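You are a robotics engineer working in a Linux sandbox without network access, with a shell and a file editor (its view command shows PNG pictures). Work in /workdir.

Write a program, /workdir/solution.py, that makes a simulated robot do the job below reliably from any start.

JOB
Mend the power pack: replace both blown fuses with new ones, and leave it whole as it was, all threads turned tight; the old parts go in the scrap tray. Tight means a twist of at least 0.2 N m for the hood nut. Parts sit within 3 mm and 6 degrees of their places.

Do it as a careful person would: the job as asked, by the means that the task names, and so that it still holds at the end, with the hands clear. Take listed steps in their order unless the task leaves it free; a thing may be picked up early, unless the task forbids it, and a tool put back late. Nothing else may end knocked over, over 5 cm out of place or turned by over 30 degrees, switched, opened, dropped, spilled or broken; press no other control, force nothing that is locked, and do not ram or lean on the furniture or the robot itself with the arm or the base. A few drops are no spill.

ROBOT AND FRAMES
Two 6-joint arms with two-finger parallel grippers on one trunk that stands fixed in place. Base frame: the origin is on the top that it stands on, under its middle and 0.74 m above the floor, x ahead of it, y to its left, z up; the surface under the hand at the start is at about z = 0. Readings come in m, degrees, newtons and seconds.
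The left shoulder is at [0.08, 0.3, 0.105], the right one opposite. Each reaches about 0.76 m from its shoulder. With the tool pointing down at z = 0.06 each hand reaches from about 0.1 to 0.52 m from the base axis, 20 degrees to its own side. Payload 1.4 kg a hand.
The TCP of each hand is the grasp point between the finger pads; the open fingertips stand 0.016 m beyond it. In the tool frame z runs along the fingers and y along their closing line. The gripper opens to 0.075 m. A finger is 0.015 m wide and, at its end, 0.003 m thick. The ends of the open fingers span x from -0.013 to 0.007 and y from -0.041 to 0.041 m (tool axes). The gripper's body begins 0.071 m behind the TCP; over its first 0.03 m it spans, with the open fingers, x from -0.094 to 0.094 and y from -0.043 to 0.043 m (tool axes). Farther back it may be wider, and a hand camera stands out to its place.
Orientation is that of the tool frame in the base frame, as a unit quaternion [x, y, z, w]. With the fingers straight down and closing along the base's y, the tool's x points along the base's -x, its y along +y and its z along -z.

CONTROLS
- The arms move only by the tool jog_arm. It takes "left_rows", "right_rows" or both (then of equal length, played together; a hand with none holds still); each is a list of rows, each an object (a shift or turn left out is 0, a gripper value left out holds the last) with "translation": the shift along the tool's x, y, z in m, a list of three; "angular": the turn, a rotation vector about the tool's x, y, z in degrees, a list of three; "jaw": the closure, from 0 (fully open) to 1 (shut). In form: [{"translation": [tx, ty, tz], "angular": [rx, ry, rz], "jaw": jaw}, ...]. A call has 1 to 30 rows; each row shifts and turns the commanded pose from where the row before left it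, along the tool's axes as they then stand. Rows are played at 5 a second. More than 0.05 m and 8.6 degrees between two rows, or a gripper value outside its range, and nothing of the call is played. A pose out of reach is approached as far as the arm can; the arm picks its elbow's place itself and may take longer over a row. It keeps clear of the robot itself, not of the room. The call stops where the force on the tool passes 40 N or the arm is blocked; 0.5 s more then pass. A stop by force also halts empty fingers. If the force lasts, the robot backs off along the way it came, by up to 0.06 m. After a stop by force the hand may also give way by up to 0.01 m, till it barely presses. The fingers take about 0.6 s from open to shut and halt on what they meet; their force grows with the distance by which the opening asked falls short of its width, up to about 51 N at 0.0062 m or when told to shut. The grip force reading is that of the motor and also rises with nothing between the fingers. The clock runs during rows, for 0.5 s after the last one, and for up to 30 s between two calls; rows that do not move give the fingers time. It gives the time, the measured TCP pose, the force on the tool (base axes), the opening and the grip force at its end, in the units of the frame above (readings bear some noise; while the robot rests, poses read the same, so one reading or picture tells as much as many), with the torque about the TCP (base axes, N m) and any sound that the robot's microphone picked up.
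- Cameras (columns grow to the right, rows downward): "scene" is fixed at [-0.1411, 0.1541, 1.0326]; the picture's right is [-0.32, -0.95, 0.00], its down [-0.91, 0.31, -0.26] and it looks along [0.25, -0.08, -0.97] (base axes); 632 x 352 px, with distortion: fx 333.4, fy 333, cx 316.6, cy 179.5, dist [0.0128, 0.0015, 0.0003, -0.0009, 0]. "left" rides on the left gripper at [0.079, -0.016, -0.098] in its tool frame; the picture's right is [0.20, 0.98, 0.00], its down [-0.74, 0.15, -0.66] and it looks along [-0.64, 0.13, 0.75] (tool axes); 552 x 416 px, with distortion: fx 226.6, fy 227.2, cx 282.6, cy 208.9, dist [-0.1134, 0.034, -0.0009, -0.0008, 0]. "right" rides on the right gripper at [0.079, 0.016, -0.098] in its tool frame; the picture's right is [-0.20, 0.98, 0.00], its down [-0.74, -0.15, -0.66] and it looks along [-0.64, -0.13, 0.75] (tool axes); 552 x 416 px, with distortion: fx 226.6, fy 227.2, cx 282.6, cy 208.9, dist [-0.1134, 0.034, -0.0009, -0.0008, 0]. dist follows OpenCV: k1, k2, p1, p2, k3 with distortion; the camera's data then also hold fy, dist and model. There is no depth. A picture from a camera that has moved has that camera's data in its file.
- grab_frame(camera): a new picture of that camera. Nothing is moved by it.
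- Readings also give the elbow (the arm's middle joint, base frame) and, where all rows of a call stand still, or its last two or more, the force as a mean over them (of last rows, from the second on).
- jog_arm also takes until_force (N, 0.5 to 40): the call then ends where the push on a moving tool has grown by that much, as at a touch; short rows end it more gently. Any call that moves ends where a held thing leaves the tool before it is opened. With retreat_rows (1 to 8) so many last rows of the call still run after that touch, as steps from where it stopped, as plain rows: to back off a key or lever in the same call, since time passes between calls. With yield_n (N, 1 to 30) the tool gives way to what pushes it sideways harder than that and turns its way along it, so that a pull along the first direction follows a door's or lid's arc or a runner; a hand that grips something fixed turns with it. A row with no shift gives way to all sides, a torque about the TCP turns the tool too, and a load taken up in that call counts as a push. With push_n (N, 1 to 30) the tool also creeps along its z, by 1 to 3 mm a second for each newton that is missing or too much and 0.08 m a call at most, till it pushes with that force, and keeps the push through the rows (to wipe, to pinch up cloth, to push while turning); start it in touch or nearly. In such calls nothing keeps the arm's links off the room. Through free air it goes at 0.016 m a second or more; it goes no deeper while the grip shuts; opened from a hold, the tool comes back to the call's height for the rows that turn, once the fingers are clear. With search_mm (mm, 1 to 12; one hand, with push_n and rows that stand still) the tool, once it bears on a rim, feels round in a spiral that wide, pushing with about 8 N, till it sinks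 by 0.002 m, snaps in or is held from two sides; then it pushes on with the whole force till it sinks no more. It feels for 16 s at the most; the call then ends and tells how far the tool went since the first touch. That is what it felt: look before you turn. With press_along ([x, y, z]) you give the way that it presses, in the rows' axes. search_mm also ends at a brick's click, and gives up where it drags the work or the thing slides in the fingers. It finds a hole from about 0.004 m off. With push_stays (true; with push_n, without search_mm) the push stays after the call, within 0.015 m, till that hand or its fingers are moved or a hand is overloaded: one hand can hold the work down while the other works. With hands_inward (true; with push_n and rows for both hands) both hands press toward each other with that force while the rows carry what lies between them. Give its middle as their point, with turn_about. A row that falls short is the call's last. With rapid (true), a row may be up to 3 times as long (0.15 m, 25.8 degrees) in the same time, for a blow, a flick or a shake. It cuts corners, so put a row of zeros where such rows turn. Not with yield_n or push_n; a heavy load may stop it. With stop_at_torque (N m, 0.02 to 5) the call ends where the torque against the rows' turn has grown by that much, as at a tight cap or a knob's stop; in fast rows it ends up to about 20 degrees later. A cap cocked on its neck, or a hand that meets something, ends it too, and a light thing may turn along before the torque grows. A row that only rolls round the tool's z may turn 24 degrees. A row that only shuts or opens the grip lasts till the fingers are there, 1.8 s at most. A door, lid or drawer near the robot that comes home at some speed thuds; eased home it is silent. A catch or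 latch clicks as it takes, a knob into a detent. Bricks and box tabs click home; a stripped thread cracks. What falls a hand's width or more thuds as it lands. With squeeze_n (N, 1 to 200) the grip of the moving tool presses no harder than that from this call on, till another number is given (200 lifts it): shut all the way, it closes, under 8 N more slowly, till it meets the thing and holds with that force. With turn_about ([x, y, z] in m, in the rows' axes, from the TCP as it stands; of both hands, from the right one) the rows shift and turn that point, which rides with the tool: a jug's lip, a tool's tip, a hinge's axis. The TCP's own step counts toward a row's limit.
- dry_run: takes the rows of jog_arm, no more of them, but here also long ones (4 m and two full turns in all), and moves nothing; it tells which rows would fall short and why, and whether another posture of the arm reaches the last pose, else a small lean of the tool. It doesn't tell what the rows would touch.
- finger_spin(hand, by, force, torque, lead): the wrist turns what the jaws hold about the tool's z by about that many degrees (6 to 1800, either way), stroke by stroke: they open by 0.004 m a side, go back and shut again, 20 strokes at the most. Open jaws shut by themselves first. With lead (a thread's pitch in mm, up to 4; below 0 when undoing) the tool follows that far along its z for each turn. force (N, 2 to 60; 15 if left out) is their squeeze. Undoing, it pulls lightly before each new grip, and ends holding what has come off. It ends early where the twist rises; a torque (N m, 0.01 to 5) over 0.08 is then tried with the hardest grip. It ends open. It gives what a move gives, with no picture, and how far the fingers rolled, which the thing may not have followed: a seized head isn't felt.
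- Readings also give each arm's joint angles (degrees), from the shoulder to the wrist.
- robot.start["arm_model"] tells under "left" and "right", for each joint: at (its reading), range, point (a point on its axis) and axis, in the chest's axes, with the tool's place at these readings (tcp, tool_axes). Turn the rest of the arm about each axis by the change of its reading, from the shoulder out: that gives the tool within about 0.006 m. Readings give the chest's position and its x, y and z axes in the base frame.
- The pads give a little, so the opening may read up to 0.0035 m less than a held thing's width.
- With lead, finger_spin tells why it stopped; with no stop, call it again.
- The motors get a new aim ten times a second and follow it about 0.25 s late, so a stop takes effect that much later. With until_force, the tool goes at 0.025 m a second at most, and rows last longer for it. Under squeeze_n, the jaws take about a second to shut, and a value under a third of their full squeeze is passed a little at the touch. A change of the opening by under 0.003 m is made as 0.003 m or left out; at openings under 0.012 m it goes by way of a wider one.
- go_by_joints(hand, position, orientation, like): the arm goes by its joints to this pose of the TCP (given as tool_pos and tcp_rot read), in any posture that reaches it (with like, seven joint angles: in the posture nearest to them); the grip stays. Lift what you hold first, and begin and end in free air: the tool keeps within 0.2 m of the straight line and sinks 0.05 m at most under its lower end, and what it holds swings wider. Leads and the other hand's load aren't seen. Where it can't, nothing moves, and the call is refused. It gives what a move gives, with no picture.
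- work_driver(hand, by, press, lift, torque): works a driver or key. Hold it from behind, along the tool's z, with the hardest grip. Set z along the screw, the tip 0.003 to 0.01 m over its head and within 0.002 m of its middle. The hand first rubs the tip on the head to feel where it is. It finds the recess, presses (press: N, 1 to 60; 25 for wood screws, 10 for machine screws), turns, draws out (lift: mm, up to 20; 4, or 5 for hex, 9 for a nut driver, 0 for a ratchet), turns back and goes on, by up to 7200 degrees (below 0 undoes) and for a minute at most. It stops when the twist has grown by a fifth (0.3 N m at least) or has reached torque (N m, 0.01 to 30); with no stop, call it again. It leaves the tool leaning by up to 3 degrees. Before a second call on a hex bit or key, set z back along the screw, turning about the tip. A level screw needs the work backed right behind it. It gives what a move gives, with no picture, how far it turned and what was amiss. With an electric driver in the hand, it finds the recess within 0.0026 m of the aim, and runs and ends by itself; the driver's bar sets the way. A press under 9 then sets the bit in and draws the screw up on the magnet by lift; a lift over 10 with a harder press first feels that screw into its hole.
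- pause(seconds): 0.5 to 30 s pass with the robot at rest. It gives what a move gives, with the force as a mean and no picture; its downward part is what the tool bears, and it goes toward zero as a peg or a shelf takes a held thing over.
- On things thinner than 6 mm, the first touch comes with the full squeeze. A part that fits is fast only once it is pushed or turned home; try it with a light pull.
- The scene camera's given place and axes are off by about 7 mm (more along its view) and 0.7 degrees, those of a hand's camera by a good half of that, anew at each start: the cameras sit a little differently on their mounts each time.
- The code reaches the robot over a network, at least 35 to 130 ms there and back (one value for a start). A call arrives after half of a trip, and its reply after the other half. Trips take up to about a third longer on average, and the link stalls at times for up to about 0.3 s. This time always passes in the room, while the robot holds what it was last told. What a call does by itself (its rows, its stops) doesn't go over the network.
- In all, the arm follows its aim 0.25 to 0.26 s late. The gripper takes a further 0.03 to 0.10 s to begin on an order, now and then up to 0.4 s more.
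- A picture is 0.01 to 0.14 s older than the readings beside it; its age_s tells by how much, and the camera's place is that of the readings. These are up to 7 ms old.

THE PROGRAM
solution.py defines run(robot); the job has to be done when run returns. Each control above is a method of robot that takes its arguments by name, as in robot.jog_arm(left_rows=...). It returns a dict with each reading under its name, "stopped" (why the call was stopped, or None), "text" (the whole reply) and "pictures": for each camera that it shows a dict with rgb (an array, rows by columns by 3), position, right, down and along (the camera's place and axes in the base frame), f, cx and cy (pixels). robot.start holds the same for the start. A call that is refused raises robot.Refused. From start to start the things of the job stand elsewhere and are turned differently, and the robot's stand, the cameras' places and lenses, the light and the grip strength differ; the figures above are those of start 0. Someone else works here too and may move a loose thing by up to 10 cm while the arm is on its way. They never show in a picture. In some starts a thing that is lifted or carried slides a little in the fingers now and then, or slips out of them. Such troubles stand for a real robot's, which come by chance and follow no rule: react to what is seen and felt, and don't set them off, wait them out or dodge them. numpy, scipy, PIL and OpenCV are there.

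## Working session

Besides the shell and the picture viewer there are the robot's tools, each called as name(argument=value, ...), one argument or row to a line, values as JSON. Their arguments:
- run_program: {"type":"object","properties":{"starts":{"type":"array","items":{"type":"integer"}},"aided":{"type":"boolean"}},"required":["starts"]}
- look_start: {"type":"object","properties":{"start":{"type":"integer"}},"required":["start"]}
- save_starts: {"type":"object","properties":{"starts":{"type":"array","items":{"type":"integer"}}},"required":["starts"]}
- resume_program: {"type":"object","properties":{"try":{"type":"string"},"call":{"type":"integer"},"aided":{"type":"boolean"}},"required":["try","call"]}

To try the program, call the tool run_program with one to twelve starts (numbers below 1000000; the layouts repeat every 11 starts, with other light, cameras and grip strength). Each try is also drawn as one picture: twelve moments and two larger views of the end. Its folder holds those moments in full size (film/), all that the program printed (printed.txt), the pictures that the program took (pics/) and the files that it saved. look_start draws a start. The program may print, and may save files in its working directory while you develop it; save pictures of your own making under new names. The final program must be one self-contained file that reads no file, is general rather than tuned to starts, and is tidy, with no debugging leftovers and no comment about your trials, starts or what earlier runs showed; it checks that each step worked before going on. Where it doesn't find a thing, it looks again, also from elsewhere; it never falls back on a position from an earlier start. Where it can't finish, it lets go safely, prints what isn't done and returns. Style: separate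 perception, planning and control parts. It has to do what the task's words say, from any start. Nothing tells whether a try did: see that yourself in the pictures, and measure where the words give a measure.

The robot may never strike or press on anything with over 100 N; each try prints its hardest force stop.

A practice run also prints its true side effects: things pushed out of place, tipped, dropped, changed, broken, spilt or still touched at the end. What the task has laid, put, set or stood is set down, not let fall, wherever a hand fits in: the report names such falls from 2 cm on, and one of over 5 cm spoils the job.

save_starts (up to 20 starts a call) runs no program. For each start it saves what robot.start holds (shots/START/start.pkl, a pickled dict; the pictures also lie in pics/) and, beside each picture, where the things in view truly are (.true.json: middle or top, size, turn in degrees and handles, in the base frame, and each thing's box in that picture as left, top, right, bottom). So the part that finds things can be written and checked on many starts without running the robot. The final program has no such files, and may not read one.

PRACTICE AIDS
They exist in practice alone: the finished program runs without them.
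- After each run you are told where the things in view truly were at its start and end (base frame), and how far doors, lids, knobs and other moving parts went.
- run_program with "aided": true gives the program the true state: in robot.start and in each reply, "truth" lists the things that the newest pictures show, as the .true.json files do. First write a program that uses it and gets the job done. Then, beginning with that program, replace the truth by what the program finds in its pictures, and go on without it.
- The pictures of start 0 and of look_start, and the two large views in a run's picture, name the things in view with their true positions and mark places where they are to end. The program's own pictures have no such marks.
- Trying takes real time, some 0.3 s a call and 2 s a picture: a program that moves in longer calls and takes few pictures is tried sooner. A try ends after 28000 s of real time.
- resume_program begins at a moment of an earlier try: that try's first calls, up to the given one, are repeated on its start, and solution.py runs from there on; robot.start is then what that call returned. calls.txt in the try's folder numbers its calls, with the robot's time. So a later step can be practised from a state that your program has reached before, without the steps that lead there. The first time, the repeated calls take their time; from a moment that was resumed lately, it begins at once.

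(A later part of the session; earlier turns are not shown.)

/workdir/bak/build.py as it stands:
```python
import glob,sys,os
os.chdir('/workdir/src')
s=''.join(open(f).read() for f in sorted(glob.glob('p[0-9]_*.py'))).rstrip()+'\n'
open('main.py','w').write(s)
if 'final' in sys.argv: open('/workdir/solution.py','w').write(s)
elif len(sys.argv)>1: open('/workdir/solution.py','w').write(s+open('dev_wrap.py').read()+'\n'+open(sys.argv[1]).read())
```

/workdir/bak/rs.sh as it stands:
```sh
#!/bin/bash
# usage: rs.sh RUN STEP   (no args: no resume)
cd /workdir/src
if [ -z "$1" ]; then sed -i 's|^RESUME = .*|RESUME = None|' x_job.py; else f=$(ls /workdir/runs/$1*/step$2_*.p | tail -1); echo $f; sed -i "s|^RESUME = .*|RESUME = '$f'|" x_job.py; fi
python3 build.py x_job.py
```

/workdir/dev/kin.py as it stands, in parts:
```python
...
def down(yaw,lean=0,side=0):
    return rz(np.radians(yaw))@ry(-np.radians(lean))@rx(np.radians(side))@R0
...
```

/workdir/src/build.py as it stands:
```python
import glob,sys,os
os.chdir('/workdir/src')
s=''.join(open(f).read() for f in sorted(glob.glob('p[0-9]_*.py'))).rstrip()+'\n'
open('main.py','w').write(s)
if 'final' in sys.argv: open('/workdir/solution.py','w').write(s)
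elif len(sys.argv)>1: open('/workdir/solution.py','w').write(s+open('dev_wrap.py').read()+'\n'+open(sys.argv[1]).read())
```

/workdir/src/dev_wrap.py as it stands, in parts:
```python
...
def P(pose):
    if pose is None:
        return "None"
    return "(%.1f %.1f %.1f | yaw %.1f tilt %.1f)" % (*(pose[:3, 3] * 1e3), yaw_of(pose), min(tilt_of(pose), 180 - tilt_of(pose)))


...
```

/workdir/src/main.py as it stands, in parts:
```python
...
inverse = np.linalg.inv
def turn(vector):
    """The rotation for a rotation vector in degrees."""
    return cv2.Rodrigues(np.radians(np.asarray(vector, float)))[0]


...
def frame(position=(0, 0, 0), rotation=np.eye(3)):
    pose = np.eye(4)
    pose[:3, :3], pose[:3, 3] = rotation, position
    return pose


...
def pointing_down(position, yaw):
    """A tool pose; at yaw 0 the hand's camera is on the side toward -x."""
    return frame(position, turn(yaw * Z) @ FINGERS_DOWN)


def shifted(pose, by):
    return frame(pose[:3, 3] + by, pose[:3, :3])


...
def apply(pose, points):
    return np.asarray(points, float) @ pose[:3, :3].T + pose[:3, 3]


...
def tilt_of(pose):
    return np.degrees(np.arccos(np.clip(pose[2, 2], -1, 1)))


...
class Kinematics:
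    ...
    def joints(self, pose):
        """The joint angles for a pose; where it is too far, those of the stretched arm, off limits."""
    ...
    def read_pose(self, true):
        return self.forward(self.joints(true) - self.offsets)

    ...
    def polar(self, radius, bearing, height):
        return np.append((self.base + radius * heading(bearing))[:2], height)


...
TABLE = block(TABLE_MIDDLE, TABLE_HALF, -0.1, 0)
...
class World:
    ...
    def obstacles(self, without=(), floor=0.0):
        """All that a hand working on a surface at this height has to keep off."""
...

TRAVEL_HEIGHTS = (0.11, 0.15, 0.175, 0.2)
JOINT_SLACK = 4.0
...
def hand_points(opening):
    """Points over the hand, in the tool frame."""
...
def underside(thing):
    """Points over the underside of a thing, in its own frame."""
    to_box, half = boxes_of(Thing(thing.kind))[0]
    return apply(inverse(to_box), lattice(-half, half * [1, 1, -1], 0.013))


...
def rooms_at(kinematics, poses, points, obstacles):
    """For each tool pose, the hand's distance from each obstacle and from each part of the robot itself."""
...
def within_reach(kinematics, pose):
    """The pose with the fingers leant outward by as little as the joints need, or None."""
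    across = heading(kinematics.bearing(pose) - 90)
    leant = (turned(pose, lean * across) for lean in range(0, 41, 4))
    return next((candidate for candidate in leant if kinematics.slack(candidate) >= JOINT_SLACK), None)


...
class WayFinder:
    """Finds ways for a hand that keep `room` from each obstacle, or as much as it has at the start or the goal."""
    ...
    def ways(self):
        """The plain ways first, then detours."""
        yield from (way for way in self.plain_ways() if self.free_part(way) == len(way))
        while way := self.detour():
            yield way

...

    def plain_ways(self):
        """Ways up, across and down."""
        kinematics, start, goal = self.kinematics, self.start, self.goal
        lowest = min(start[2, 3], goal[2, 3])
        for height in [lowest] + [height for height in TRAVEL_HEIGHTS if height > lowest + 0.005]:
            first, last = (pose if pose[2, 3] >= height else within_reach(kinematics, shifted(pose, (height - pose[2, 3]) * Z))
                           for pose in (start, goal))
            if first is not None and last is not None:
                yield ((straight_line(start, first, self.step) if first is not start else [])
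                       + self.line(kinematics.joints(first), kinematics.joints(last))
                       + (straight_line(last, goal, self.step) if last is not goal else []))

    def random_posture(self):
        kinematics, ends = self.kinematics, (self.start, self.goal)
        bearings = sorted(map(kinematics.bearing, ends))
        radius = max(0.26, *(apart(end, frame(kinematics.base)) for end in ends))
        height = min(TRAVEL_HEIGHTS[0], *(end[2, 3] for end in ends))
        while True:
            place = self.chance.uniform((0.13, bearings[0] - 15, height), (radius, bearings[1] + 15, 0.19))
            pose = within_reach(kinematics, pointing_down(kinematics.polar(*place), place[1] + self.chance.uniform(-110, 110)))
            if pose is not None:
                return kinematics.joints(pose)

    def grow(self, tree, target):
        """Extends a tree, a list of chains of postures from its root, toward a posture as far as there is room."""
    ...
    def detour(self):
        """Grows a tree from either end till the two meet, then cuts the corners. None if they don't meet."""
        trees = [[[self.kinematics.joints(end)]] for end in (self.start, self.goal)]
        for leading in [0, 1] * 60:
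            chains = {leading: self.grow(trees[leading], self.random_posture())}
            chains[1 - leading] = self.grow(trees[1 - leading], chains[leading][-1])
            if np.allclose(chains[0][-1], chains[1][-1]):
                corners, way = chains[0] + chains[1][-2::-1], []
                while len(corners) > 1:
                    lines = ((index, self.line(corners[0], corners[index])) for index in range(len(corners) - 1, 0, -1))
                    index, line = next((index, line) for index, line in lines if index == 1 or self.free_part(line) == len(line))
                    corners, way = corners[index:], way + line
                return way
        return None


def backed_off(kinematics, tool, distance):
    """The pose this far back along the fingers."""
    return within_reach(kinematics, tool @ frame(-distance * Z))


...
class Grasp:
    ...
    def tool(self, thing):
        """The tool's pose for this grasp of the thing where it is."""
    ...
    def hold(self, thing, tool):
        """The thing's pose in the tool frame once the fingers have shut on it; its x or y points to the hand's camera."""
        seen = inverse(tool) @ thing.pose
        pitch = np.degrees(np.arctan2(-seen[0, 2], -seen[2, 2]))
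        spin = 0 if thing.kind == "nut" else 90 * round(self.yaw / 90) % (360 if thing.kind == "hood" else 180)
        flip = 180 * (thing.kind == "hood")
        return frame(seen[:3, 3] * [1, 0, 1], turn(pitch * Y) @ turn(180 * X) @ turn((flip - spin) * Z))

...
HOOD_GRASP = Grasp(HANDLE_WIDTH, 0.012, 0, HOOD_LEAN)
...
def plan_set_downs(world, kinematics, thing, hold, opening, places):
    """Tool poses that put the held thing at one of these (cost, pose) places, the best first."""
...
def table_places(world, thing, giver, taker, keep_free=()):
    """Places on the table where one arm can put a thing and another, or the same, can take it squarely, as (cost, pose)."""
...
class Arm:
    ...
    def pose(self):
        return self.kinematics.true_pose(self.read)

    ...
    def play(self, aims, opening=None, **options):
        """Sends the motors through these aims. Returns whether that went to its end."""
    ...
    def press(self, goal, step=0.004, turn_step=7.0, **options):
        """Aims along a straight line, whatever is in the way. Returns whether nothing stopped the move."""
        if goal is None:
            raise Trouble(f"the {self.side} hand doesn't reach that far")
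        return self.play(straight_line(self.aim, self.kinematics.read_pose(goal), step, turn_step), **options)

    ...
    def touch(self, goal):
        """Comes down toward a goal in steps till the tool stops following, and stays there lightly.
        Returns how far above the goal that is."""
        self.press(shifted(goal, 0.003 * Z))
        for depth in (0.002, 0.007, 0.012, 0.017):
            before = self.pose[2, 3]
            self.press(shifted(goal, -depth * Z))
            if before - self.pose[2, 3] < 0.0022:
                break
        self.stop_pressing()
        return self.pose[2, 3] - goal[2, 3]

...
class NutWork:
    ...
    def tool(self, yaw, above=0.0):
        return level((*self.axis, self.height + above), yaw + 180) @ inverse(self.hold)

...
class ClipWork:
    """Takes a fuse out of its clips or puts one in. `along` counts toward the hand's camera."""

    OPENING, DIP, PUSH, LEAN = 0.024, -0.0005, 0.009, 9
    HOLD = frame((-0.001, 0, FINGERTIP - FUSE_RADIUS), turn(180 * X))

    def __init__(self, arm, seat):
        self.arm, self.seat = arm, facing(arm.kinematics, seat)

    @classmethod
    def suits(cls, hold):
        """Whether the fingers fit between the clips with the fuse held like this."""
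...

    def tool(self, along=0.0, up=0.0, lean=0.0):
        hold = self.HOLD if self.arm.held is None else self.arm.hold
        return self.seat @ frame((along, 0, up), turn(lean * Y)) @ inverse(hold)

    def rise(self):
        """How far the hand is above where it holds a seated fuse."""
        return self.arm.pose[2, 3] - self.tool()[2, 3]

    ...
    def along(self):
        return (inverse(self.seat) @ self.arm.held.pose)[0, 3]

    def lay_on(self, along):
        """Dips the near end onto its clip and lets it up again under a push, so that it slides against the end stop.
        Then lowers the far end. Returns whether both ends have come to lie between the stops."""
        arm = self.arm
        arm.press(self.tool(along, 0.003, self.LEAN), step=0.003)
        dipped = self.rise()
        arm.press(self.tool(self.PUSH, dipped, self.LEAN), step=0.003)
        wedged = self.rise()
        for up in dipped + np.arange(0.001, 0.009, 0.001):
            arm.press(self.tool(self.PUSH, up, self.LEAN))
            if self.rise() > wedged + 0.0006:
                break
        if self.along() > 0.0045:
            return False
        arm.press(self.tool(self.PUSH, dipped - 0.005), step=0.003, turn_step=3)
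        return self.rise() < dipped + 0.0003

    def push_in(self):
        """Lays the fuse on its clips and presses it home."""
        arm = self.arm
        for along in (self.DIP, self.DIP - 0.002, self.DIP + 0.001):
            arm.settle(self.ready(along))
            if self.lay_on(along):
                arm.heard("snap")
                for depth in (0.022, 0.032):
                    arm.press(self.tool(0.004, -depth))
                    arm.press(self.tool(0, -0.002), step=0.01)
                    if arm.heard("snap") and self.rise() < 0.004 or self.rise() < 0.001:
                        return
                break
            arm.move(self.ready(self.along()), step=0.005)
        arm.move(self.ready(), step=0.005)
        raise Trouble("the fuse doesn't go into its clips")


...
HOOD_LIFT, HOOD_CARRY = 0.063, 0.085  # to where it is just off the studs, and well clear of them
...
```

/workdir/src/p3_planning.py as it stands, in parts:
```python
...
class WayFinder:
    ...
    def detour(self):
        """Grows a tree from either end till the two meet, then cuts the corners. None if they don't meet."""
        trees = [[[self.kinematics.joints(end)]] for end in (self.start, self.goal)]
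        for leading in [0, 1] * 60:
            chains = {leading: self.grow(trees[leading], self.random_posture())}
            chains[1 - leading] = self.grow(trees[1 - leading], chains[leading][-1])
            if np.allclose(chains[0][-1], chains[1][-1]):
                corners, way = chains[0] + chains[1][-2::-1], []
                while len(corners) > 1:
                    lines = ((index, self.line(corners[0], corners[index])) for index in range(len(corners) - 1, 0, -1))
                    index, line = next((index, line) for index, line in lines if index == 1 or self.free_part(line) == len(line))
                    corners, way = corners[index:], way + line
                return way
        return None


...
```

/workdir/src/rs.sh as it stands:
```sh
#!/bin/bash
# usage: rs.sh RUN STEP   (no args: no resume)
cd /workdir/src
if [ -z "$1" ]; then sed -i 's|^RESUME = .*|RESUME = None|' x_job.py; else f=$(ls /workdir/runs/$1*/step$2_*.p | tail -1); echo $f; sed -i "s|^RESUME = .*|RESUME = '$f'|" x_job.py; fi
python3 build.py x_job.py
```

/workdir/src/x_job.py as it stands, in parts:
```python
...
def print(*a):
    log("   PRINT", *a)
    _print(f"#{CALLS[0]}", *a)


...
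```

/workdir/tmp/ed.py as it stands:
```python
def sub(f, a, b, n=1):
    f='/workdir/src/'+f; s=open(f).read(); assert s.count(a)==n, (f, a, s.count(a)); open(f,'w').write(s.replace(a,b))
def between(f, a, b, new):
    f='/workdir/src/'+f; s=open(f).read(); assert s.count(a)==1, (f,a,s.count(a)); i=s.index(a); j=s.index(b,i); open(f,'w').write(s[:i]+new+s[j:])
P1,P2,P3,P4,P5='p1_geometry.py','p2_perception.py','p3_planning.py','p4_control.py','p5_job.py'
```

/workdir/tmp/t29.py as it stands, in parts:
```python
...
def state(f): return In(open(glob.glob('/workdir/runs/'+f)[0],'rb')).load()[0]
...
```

```bash
cd /workdir/src && python3 build.py; cd /workdir/tmp; cat t29.py; cat t84.py; grep -c "detour room [14] " /workdir/runs/048*/log.txt;  grep "detour room \(4\|10\) " /workdir/runs/048*/log.txt
```

```text
from ld import *
import main
class Refused(Exception): pass
class In(pickle.Unpickler):
    def persistent_load(self,key): return None if key=='robot' else getattr(main,key)
def state(f): return In(open(glob.glob('/workdir/runs/'+f)[0],'rb')).load()[0]
if __name__=='__main__':
    job=state('039_start7/step6*');w=job.world;ims=[]
    for n in sorted(glob.glob('/workdir/runs/039_start7/*tray_unmoved.pkl'))[:2]:
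        v=load(n).behind(w.screens());plan=Plan.around(np.array([0.19,0.155,0.011]),0.12,0.001);rgb,seen=plan.lay_out(v)
        ims+=[bgr(rgb*(0.4+0.6*seen[...,None])),np.dstack([(redness(rgb)*255).astype(np.uint8)]*3)]
    print(P(w.tray));tile(ims,'a.png',4,1)
from t29 import *
def fix(job):
    for t in job.world.things: t.spots=[]
    return job
for s in range(33,44):
    job=fix(state('046_start%d/step3_*'%s));w=job.world;L,R=[a.kinematics for a in job.arms]
    t=time.process_time();pl=table_places(w,w.hood,R,R);t=time.process_time()-t
    hold=HOOD_GRASP.hold(w.hood,HOOD_GRASP.tool(w.hood));sd=plan_set_downs(w,R,w.hood,hold,0.027,pl)
    print(s,len(pl),len(sd),'%.1fs'%t,P(pl[0][1]) if pl else None,'%.0f'%pl[0][0] if pl else None,P(sd[0]@hold) if sd else None)
    job=fix(state('046_start%d/step8_*'%s));w=job.world;L,R=[a.kinematics for a in job.arms]
    for g,k in ((L,L),(R,R),(L,R)):
      for th in (job.new[0],job.nuts[0]):
        t=time.process_time();pl=table_places(w,th,g,k);t=time.process_time()-t
        print('   ',g.sign,k.sign,th.kind[:3],len(pl),'%.0fs'%t,(pl[0][1][:2,3]*1e3).round() if pl else None,'%.0f'%pl[0][0] if pl else None,end='')
      print()
/workdir/runs/048_start44/log.txt:0
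/workdir/runs/048_start45/log.txt:1
/workdir/runs/048_start50/log.txt:0
/workdir/runs/048_start51/log.txt:0
/workdir/runs/048_start52/log.txt:0
/workdir/runs/048_start53/log.txt:0
/workdir/runs/048_start44/log.txt:   detour room 10 24 1.4s
/workdir/runs/048_start45/log.txt:   detour room 10 None 3.0s
/workdir/runs/048_start45/log.txt:   detour room 4 43 2.3s
/workdir/runs/048_start50/log.txt:   detour room 10 31 0.9s
```

View /workdir/runs/048_start45/film.png

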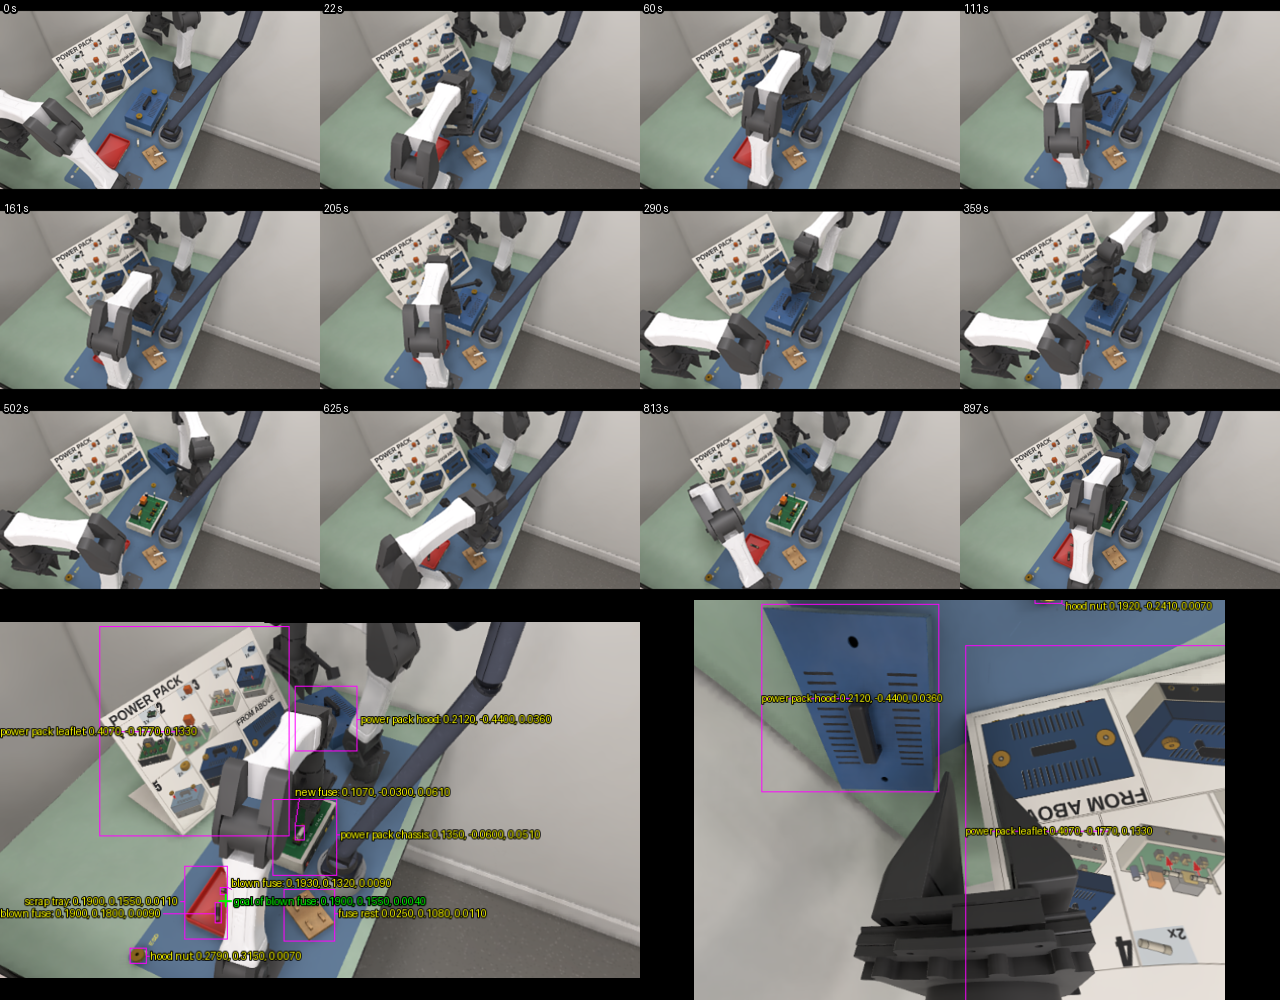

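```bash
cd /workdir/tmp; cat > t86.py <<'EOF'
from t29 import *
import main
for run in ('048_start45','048_start44','048_start50'):
    job=state(run+'/step5_*');w=job.world;L,R=[a.kinematics for a in job.arms]
    hood=w.hood;tool=HOOD_GRASP.tool(hood);hold=HOOD_GRASP.hold(hood,tool)
    start=within_reach(R,shifted(tool,HOOD_CARRY*Z));hood.pose=start@hold;hood.place='hand'
    pl=table_places(w,hood,R,R);sd=plan_set_downs(w,R,hood,hold,0.027,pl)
    points=np.vstack([hand_points(0.0135),apply(hold,underside(hood))]);obs=[TABLE]+w.obstacles(without=[hood])
    print(run,P(start),len(sd))
    for t in sd[:8]:
        goal=backed_off(R,t,0.05);out=[]
        for room in (0.02,0.01):
            wf=WayFinder(R,start,goal,points,obs,room);t0=time.process_time();way=next(wf.ways(),None)
            out.append('%s %.1fs'%(way and len(way),time.process_time()-t0))
            if way: out.append('leaf %.0f'%(wf.rooms(way).min(0)[len(obs)-2]*1e3));break
        print('  ',P(t@hold),(wf.needed*1e3).round()[-12:],out)
EOF
python3 t86.py
```

```text
048_start45 (141.8 -64.0 196.9 | yaw -89.3 tilt 16.0) 52
   (220.0 -440.0 -46.0 | yaw -30.0 tilt 0.0) [10. 10. 10. 10. 10. 10. 10. 10. 10. 10. 10. 10.] ['None 2.9s', 'None 3.0s']
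   (200.0 -460.0 -46.0 | yaw -30.0 tilt 0.0) [10. 10. 10. 10. 10. 10. 10. 10. 10. 10. 10. 10.] ['None 3.0s', 'None 2.9s']
   (220.0 -460.0 -46.0 | yaw -60.0 tilt 0.0) [10. 10. 10. 10. 10. 10. 10. 10. 10. 10. 10. 10.] ['None 2.9s', 'None 3.1s']
   (220.0 -460.0 -46.0 | yaw -30.0 tilt 0.0) [10. 10. 10. 10. 10. 10. 10. 10. 10. 10. 10. 10.] ['None 2.9s', '44 2.7s', 'leaf 129']
   (240.0 -460.0 -46.0 | yaw -30.0 tilt 0.0) [10. 10. 10. 10. 10. 10. 10. 10. 10. 10. 10. 10.] ['None 3.0s', '40 0.9s', 'leaf 127']
   (180.0 -460.0 -46.0 | yaw -90.0 tilt 0.0) [10. 10. 10. 10. 10. 10. 10. 10. 10. 10. 10. 10.] ['None 3.1s', 'None 3.0s']
   (180.0 -440.0 -46.0 | yaw -90.0 tilt 0.0) [10. 10. 10. 10. 10. 10. 10. 10. 10. 10. 10. 10.] ['None 2.9s', 'None 3.2s']
   (180.0 -480.0 -46.0 | yaw -90.0 tilt 0.0) [10. 10. 10. 10. 10. 10. 10. 10. 10. 10. 10. 10.] ['None 2.9s', 'None 3.1s']
048_start44 (134.5 -62.4 196.9 | yaw -89.9 tilt 16.0) 240
   (260.0 -340.0 -46.0 | yaw -30.0 tilt 0.0) [20. 20. 20. 20. 20. 20. 20. 20. 20. 20. 20. 20.] ['25 1.2s', 'leaf 69']
   (280.0 -340.0 -46.0 | yaw -30.0 tilt 0.0) [10. 10. 10. 10. 10. 10. 10. 10. 10. 10. 10. 10.] ['None 2.4s', '27 0.9s', 'leaf 74']
   (260.0 -380.0 -46.0 | yaw -0.0 tilt 0.0) [10. 10. 10. 10. 10. 10. 10. 10. 10. 10. 10. 10.] ['None 2.6s', '29 1.0s', 'leaf 93']
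   (280.0 -380.0 -46.0 | yaw -0.0 tilt 0.0) [10. 10. 10. 10. 10. 10. 10. 10. 10. 10. 10. 10.] ['None 2.4s', '31 1.4s', 'leaf 91']
   (260.0 -360.0 -46.0 | yaw -60.0 tilt 0.0) [20. 20. 20. 20. 20. 20. 20. 20. 20. 20. 20. 20.] ['28 1.1s', 'leaf 70']
   (300.0 -380.0 -46.0 | yaw -0.0 tilt 0.0) [20. 20. 20. 20. 20. 20. 20. 20. 20. 20. 20. 20.] ['30 1.7s', 'leaf 93']
   (260.0 -360.0 -46.0 | yaw -0.0 tilt 0.0) [20. 20. 20. 20. 20. 20. 20. 20. 20. 20. 20. 20.] ['15 0.9s', 'leaf 107']
   (260.0 -320.0 -46.0 | yaw -30.0 tilt 0.0) [10. 10. 10. 10. 10. 10. 10. 10. 10. 10. 10. 10.] ['None 2.3s', '26 1.6s', 'leaf 65']
048_start50 (136.7 -64.4 196.9 | yaw -91.4 tilt 16.0) 240
   (280.0 -280.0 -46.0 | yaw -60.0 tilt 0.0) [20. 20. 20. 20. 20. 20. 20. 20. 20. 20. 20. 20.] ['23 0.1s', 'leaf 213']
   (260.0 -280.0 -46.0 | yaw -0.0 tilt 0.0) [20. 20. 20. 20. 20. 20. 20. 20. 20. 20. 20. 20.] ['15 0.0s', 'leaf 221']
   (260.0 -280.0 -46.0 | yaw -60.0 tilt 0.0) [20. 20. 20. 20. 20. 20. 20. 20. 20. 20. 20. 20.] ['23 0.1s', 'leaf 213']
   (260.0 -300.0 -46.0 | yaw -30.0 tilt 0.0) [20. 20. 20. 20. 20. 20. 20. 20. 20. 20. 20. 20.] ['19 0.1s', 'leaf 217']
   (260.0 -260.0 -46.0 | yaw -0.0 tilt 0.0) [20. 20. 20. 20. 20. 20. 20. 20. 20. 20. 20. 20.] ['15 0.0s', 'leaf 219']
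   (260.0 -300.0 -46.0 | yaw -0.0 tilt 0.0) [20. 20. 20. 20. 20. 20. 20. 20. 20. 20. 20. 20.] ['15 0.0s', 'leaf 222']
   (280.0 -260.0 -46.0 | yaw -60.0 tilt 0.0) [20. 20. 20. 20. 20. 20. 20. 20. 20. 20. 20. 20.] ['23 0.1s', 'leaf 212']
   (280.0 -300.0 -46.0 | yaw -60.0 tilt 0.0) [20. 20. 20. 20. 20. 20. 20. 20. 20. 20. 20. 20.] ['23 0.1s', 'leaf 214']
```

```bash
cd /workdir/tmp; cat > t87.py <<'EOF'
from t29 import *
import main
job=state('048_start45/step5_*');w=job.world;L,R=[a.kinematics for a in job.arms]
hood=w.hood;tool=HOOD_GRASP.tool(hood);hold=HOOD_GRASP.hold(hood,tool)
start=within_reach(R,shifted(tool,HOOD_CARRY*Z));hood.pose=start@hold;hood.place='hand'
points=np.vstack([hand_points(0.0135),apply(hold,underside(hood))]);obs=[TABLE]+w.obstacles(without=[hood])
print(len(points),len(obs))
for b in (60,45,30,15,0,-15,-30):
    c=[]
    for r in (0.13,0.15,0.17,0.19,0.21,0.24):
        for h in (0.13,0.16,0.18,0.2,0.22,0.24):
            for sp in (-90,-60,-30,0,30,60,90):
                p=within_reach(R,pointing_down(R.polar(r,b,h),b+sp))
                if p is not None: c.append((r,h,sp,p))
    rooms=rooms_at(R,[x[3] for x in c],points,obs);m=rooms.min(1)
    print(b,len(c),(m>0.02).sum(),(m>0.01).sum(),[(c[i][:3],int(180-tilt_of(c[i][3])),int(m[i]*1e3),int(rooms[i].argmin())) for i in np.argsort(-m)[:4]])
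EOF
python3 t87.py
```

```text
415 25
60 242 100 125 [((0.15, 0.24, -60), 36, 71, 8), ((0.17, 0.24, 0), 28, 68, 29), ((0.19, 0.24, 0), 28, 68, 8), ((0.21, 0.24, 0), 24, 67, 8)]
45 242 105 124 [((0.17, 0.24, -60), 32, 72, 8), ((0.21, 0.24, -30), 24, 71, 8), ((0.15, 0.24, -60), 36, 71, 29), ((0.24, 0.24, -90), 24, 70, 8)]
30 242 103 133 [((0.17, 0.24, -60), 32, 75, 8), ((0.17, 0.24, -90), 32, 72, 8), ((0.15, 0.24, -60), 36, 71, 29), ((0.21, 0.24, 60), 24, 70, 6)]
15 242 90 112 [((0.17, 0.24, 60), 32, 83, 6), ((0.15, 0.24, -60), 36, 71, 29), ((0.15, 0.24, 60), 36, 71, 29), ((0.19, 0.24, 60), 28, 68, 20)]
0 242 65 86 [((0.15, 0.22, 90), 36, 82, 20), ((0.17, 0.24, 90), 32, 75, 20), ((0.15, 0.24, 60), 36, 71, 29), ((0.15, 0.2, 90), 28, 69, 20)]
-15 242 64 80 [((0.15, 0.22, -90), 36, 73, 20), ((0.13, 0.18, -90), 32, 66, 20), ((0.17, 0.24, -90), 32, 65, 20), ((0.15, 0.24, -60), 36, 63, 20)]
-30 242 88 110 [((0.15, 0.22, -90), 36, 89, 20), ((0.17, 0.24, -90), 32, 82, 20), ((0.17, 0.24, -60), 32, 78, 20), ((0.15, 0.2, -90), 28, 74, 20)]
```

```bash
cd /workdir/src; cat > /workdir/tmp/e1.py <<'EOF'
from ed import *
sub(P3,"TRAVEL_HEIGHTS = (0.11, 0.15, 0.175, 0.2)","TRAVEL_HEIGHTS = (0.11, 0.15, 0.175, 0.2, 0.24)")
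sub(P3,"(radius, bearings[1] + 15, 0.19))","(radius, bearings[1] + 15, TRAVEL_HEIGHTS[-1]))")
sub(P4,"if before - self.pose[2, 3] < 0.0022:","if before - self.pose[2, 3] < 0.0022 and self.read[2, 3] - self.aim[2, 3] > 0.004:")
between(P4,"    def tool(self, along=0.0, up=0.0, lean=0.0):","    def rise(self):",'''    def tool(self, along=0.0, up=0.0, lean=0.0, roll=0.0):
        hold = self.HOLD if self.arm.held is None else self.arm.hold
        return self.seat @ frame((along, 0, up), turn(roll * X) @ turn(lean * Y)) @ inverse(hold)

''')
between(P4,"    def lay_on(self, along):","    def push_in(self):",'''    def lay_on(self, along):
        """Dips the near end onto its clip and rocks it under a push, so that it creeps against the end stop.
        Then lowers the far end. Returns whether both ends have come to lie between the stops."""
        arm = self.arm
        arm.press(self.tool(along, 0.003, self.LEAN), step=0.003)
        dipped = self.rise()
        arm.press(self.tool(self.PUSH, dipped - 0.0005, self.LEAN), step=0.003)
        rocking = (self.tool(self.PUSH, dipped - 0.001, self.LEAN, roll) for roll in (3, 6, 3, 0, -3, -6, -3, 0) * 4)
        arm.play([arm.kinematics.read_pose(pose) for pose in rocking])
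        if self.along() > 0.0045:
            return False
        arm.press(self.tool(self.PUSH, dipped - 0.005), step=0.003, turn_step=3)
        return self.along() < 0.0045 and self.rise() < dipped + 0.0005

''')
sub(P4,"OPENING, DIP, PUSH, LEAN = 0.024, -0.0005, 0.009, 9","OPENING, DIP, PUSH, LEAN = 0.024, -0.001, 0.009, 9")
sub(P4,"(self.DIP, self.DIP - 0.002, self.DIP + 0.001)","(self.DIP, self.DIP - 0.002, self.DIP)")
EOF
PYTHONPATH=/workdir/tmp python3 /workdir/tmp/e1.py; python3 build.py; cd ../tmp; cat ed.py; sed -i "s/out.append('leaf %.0f'%(wf.rooms(way).min(0)\[len(obs)-2\]\*1e3))/out.append('top %.0f lean %.0f'%(max(p[2,3] for p in way)*1e3,max(180-tilt_of(p) for p in way)))/; s/,(wf.needed\*1e3).round()\[-12:\]//" t86.py; python3 t86.py
```

```text
def sub(f, a, b, n=1):
    f='/workdir/src/'+f; s=open(f).read(); assert s.count(a)==n, (f, a, s.count(a)); open(f,'w').write(s.replace(a,b))
def between(f, a, b, new):
    f='/workdir/src/'+f; s=open(f).read(); assert s.count(a)==1, (f,a,s.count(a)); i=s.index(a); j=s.index(b,i); open(f,'w').write(s[:i]+new+s[j:])
P1,P2,P3,P4,P5='p1_geometry.py','p2_perception.py','p3_planning.py','p4_control.py','p5_job.py'
048_start45 (141.8 -64.0 196.9 | yaw -89.3 tilt 16.0) 52
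   (220.0 -440.0 -46.0 | yaw -30.0 tilt 0.0) ['25 1.4s', 'top 238 lean 28']
   (200.0 -460.0 -46.0 | yaw -30.0 tilt 0.0) ['31 1.1s', 'top 233 lean 28']
   (220.0 -460.0 -46.0 | yaw -60.0 tilt 0.0) ['None 2.9s', '35 1.9s', 'top 214 lean 27']
   (220.0 -460.0 -46.0 | yaw -30.0 tilt 0.0) ['42 1.4s', 'top 203 lean 24']
   (240.0 -460.0 -46.0 | yaw -30.0 tilt 0.0) ['45 3.2s', 'top 228 lean 28']
   (180.0 -460.0 -46.0 | yaw -90.0 tilt 0.0) ['26 2.3s', 'top 209 lean 24']
   (180.0 -440.0 -46.0 | yaw -90.0 tilt 0.0) ['31 0.1s', 'top 243 lean 33']
   (180.0 -480.0 -46.0 | yaw -90.0 tilt 0.0) ['24 2.8s', 'top 231 lean 32']
048_start44 (134.5 -62.4 196.9 | yaw -89.9 tilt 16.0) 240
   (260.0 -340.0 -46.0 | yaw -30.0 tilt 0.0) ['23 0.1s', 'top 243 lean 28']
   (280.0 -340.0 -46.0 | yaw -30.0 tilt 0.0) ['32 1.9s', 'top 221 lean 24']
   (260.0 -380.0 -46.0 | yaw -0.0 tilt 0.0) ['22 0.6s', 'top 222 lean 20']
   (280.0 -380.0 -46.0 | yaw -0.0 tilt 0.0) ['34 0.9s', 'top 234 lean 24']
   (260.0 -360.0 -46.0 | yaw -60.0 tilt 0.0) ['33 2.3s', 'top 233 lean 21']
   (300.0 -380.0 -46.0 | yaw -0.0 tilt 0.0) ['22 0.1s', 'top 240 lean 36']
   (260.0 -360.0 -46.0 | yaw -0.0 tilt 0.0) ['28 0.3s', 'top 196 lean 16']
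   (260.0 -320.0 -46.0 | yaw -30.0 tilt 0.0) ['23 0.1s', 'top 243 lean 27']
048_start50 (136.7 -64.4 196.9 | yaw -91.4 tilt 16.0) 240
   (280.0 -280.0 -46.0 | yaw -60.0 tilt 0.0) ['23 0.1s', 'top 196 lean 16']
   (260.0 -280.0 -46.0 | yaw -0.0 tilt 0.0) ['15 0.1s', 'top 196 lean 16']
   (260.0 -280.0 -46.0 | yaw -60.0 tilt 0.0) ['23 0.1s', 'top 196 lean 18']
   (260.0 -300.0 -46.0 | yaw -30.0 tilt 0.0) ['19 0.1s', 'top 196 lean 16']
   (260.0 -260.0 -46.0 | yaw -0.0 tilt 0.0) ['15 0.0s', 'top 196 lean 16']
   (260.0 -300.0 -46.0 | yaw -0.0 tilt 0.0) ['15 0.0s', 'top 196 lean 16']
   (280.0 -260.0 -46.0 | yaw -60.0 tilt 0.0) ['23 0.1s', 'top 196 lean 17']
   (280.0 -300.0 -46.0 | yaw -60.0 tilt 0.0) ['23 0.1s', 'top 196 lean 16']
```

```bash
cd /workdir/src; cat > /workdir/tmp/e1.py <<'EOF'
from ed import *
sub(P3,'''    def plain_ways(self):
        """Ways up, across and down."""
        kinematics, start, goal = self.kinematics, self.start, self.goal
        lowest = min(start[2, 3], goal[2, 3])
        for height in [lowest] + [height for height in TRAVEL_HEIGHTS if height > lowest + 0.005]:
            first, last = (pose if pose[2, 3] >= height else within_reach(kinematics, shifted(pose, (height - pose[2, 3]) * Z))
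                           for pose in (start, goal))
''','''    def lifted(self, pose, height):
        return pose if pose[2, 3] >= height else within_reach(self.kinematics, shifted(pose, (height - pose[2, 3]) * Z))

    def plain_ways(self):
        """Ways up, across and down."""
        kinematics, start, goal = self.kinematics, self.start, self.goal
        lowest = min(start[2, 3], goal[2, 3])
        for height in [lowest] + [height for height in TRAVEL_HEIGHTS if height > lowest + 0.005]:
            first, last = self.lifted(start, height), self.lifted(goal, height)
''')
sub(P3,'''        trees = [[[self.kinematics.joints(end)]] for end in (self.start, self.goal)]
''','''        ends = (self.start, self.goal)
        trees = [[[self.kinematics.joints(end)]] for end in ends]
        for (tree, end), height in itertools.product(zip(trees, ends), TRAVEL_HEIGHTS):
            if (above := self.lifted(end, height)) is not None:
                self.grow(tree, self.kinematics.joints(above))
''')
EOF
PYTHONPATH=/workdir/tmp python3 /workdir/tmp/e1.py; python3 build.py; cd ../tmp; python3 t86.py | head -18
```

```text
048_start45 (141.8 -64.0 196.9 | yaw -89.3 tilt 16.0) 52
   (220.0 -440.0 -46.0 | yaw -30.0 tilt 0.0) ['25 0.5s', 'top 240 lean 28']
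   (200.0 -460.0 -46.0 | yaw -30.0 tilt 0.0) ['None 2.9s', '27 1.5s', 'top 222 lean 23']
   (220.0 -460.0 -46.0 | yaw -60.0 tilt 0.0) ['29 2.3s', 'top 238 lean 32']
   (220.0 -460.0 -46.0 | yaw -30.0 tilt 0.0) ['28 1.1s', 'top 209 lean 24']
   (240.0 -460.0 -46.0 | yaw -30.0 tilt 0.0) ['32 0.8s', 'top 235 lean 28']
   (180.0 -460.0 -46.0 | yaw -90.0 tilt 0.0) ['None 2.6s', '37 0.2s', 'top 242 lean 30']
   (180.0 -440.0 -46.0 | yaw -90.0 tilt 0.0) ['31 0.1s', 'top 243 lean 33']
   (180.0 -480.0 -46.0 | yaw -90.0 tilt 0.0) ['31 0.3s', 'top 215 lean 28']
048_start44 (134.5 -62.4 196.9 | yaw -89.9 tilt 16.0) 240
   (260.0 -340.0 -46.0 | yaw -30.0 tilt 0.0) ['23 0.1s', 'top 243 lean 28']
   (280.0 -340.0 -46.0 | yaw -30.0 tilt 0.0) ['18 1.9s', 'top 221 lean 28']
   (260.0 -380.0 -46.0 | yaw -0.0 tilt 0.0) ['19 0.5s', 'top 223 lean 24']
   (280.0 -380.0 -46.0 | yaw -0.0 tilt 0.0) ['20 0.9s', 'top 236 lean 28']
   (260.0 -360.0 -46.0 | yaw -60.0 tilt 0.0) ['25 0.9s', 'top 237 lean 32']
   (300.0 -380.0 -46.0 | yaw -0.0 tilt 0.0) ['23 1.0s', 'top 230 lean 36']
   (260.0 -360.0 -46.0 | yaw -0.0 tilt 0.0) ['17 0.4s', 'top 231 lean 32']
   (260.0 -320.0 -46.0 | yaw -30.0 tilt 0.0) ['23 0.1s', 'top 243 lean 27']
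```

```bash
cd /workdir/src; sed -i 's/for leading in \[0, 1\] \* 60:/for leading in [0, 1] * 90:/' p3_planning.py; ./rs.sh
```

```text
(no output)
```

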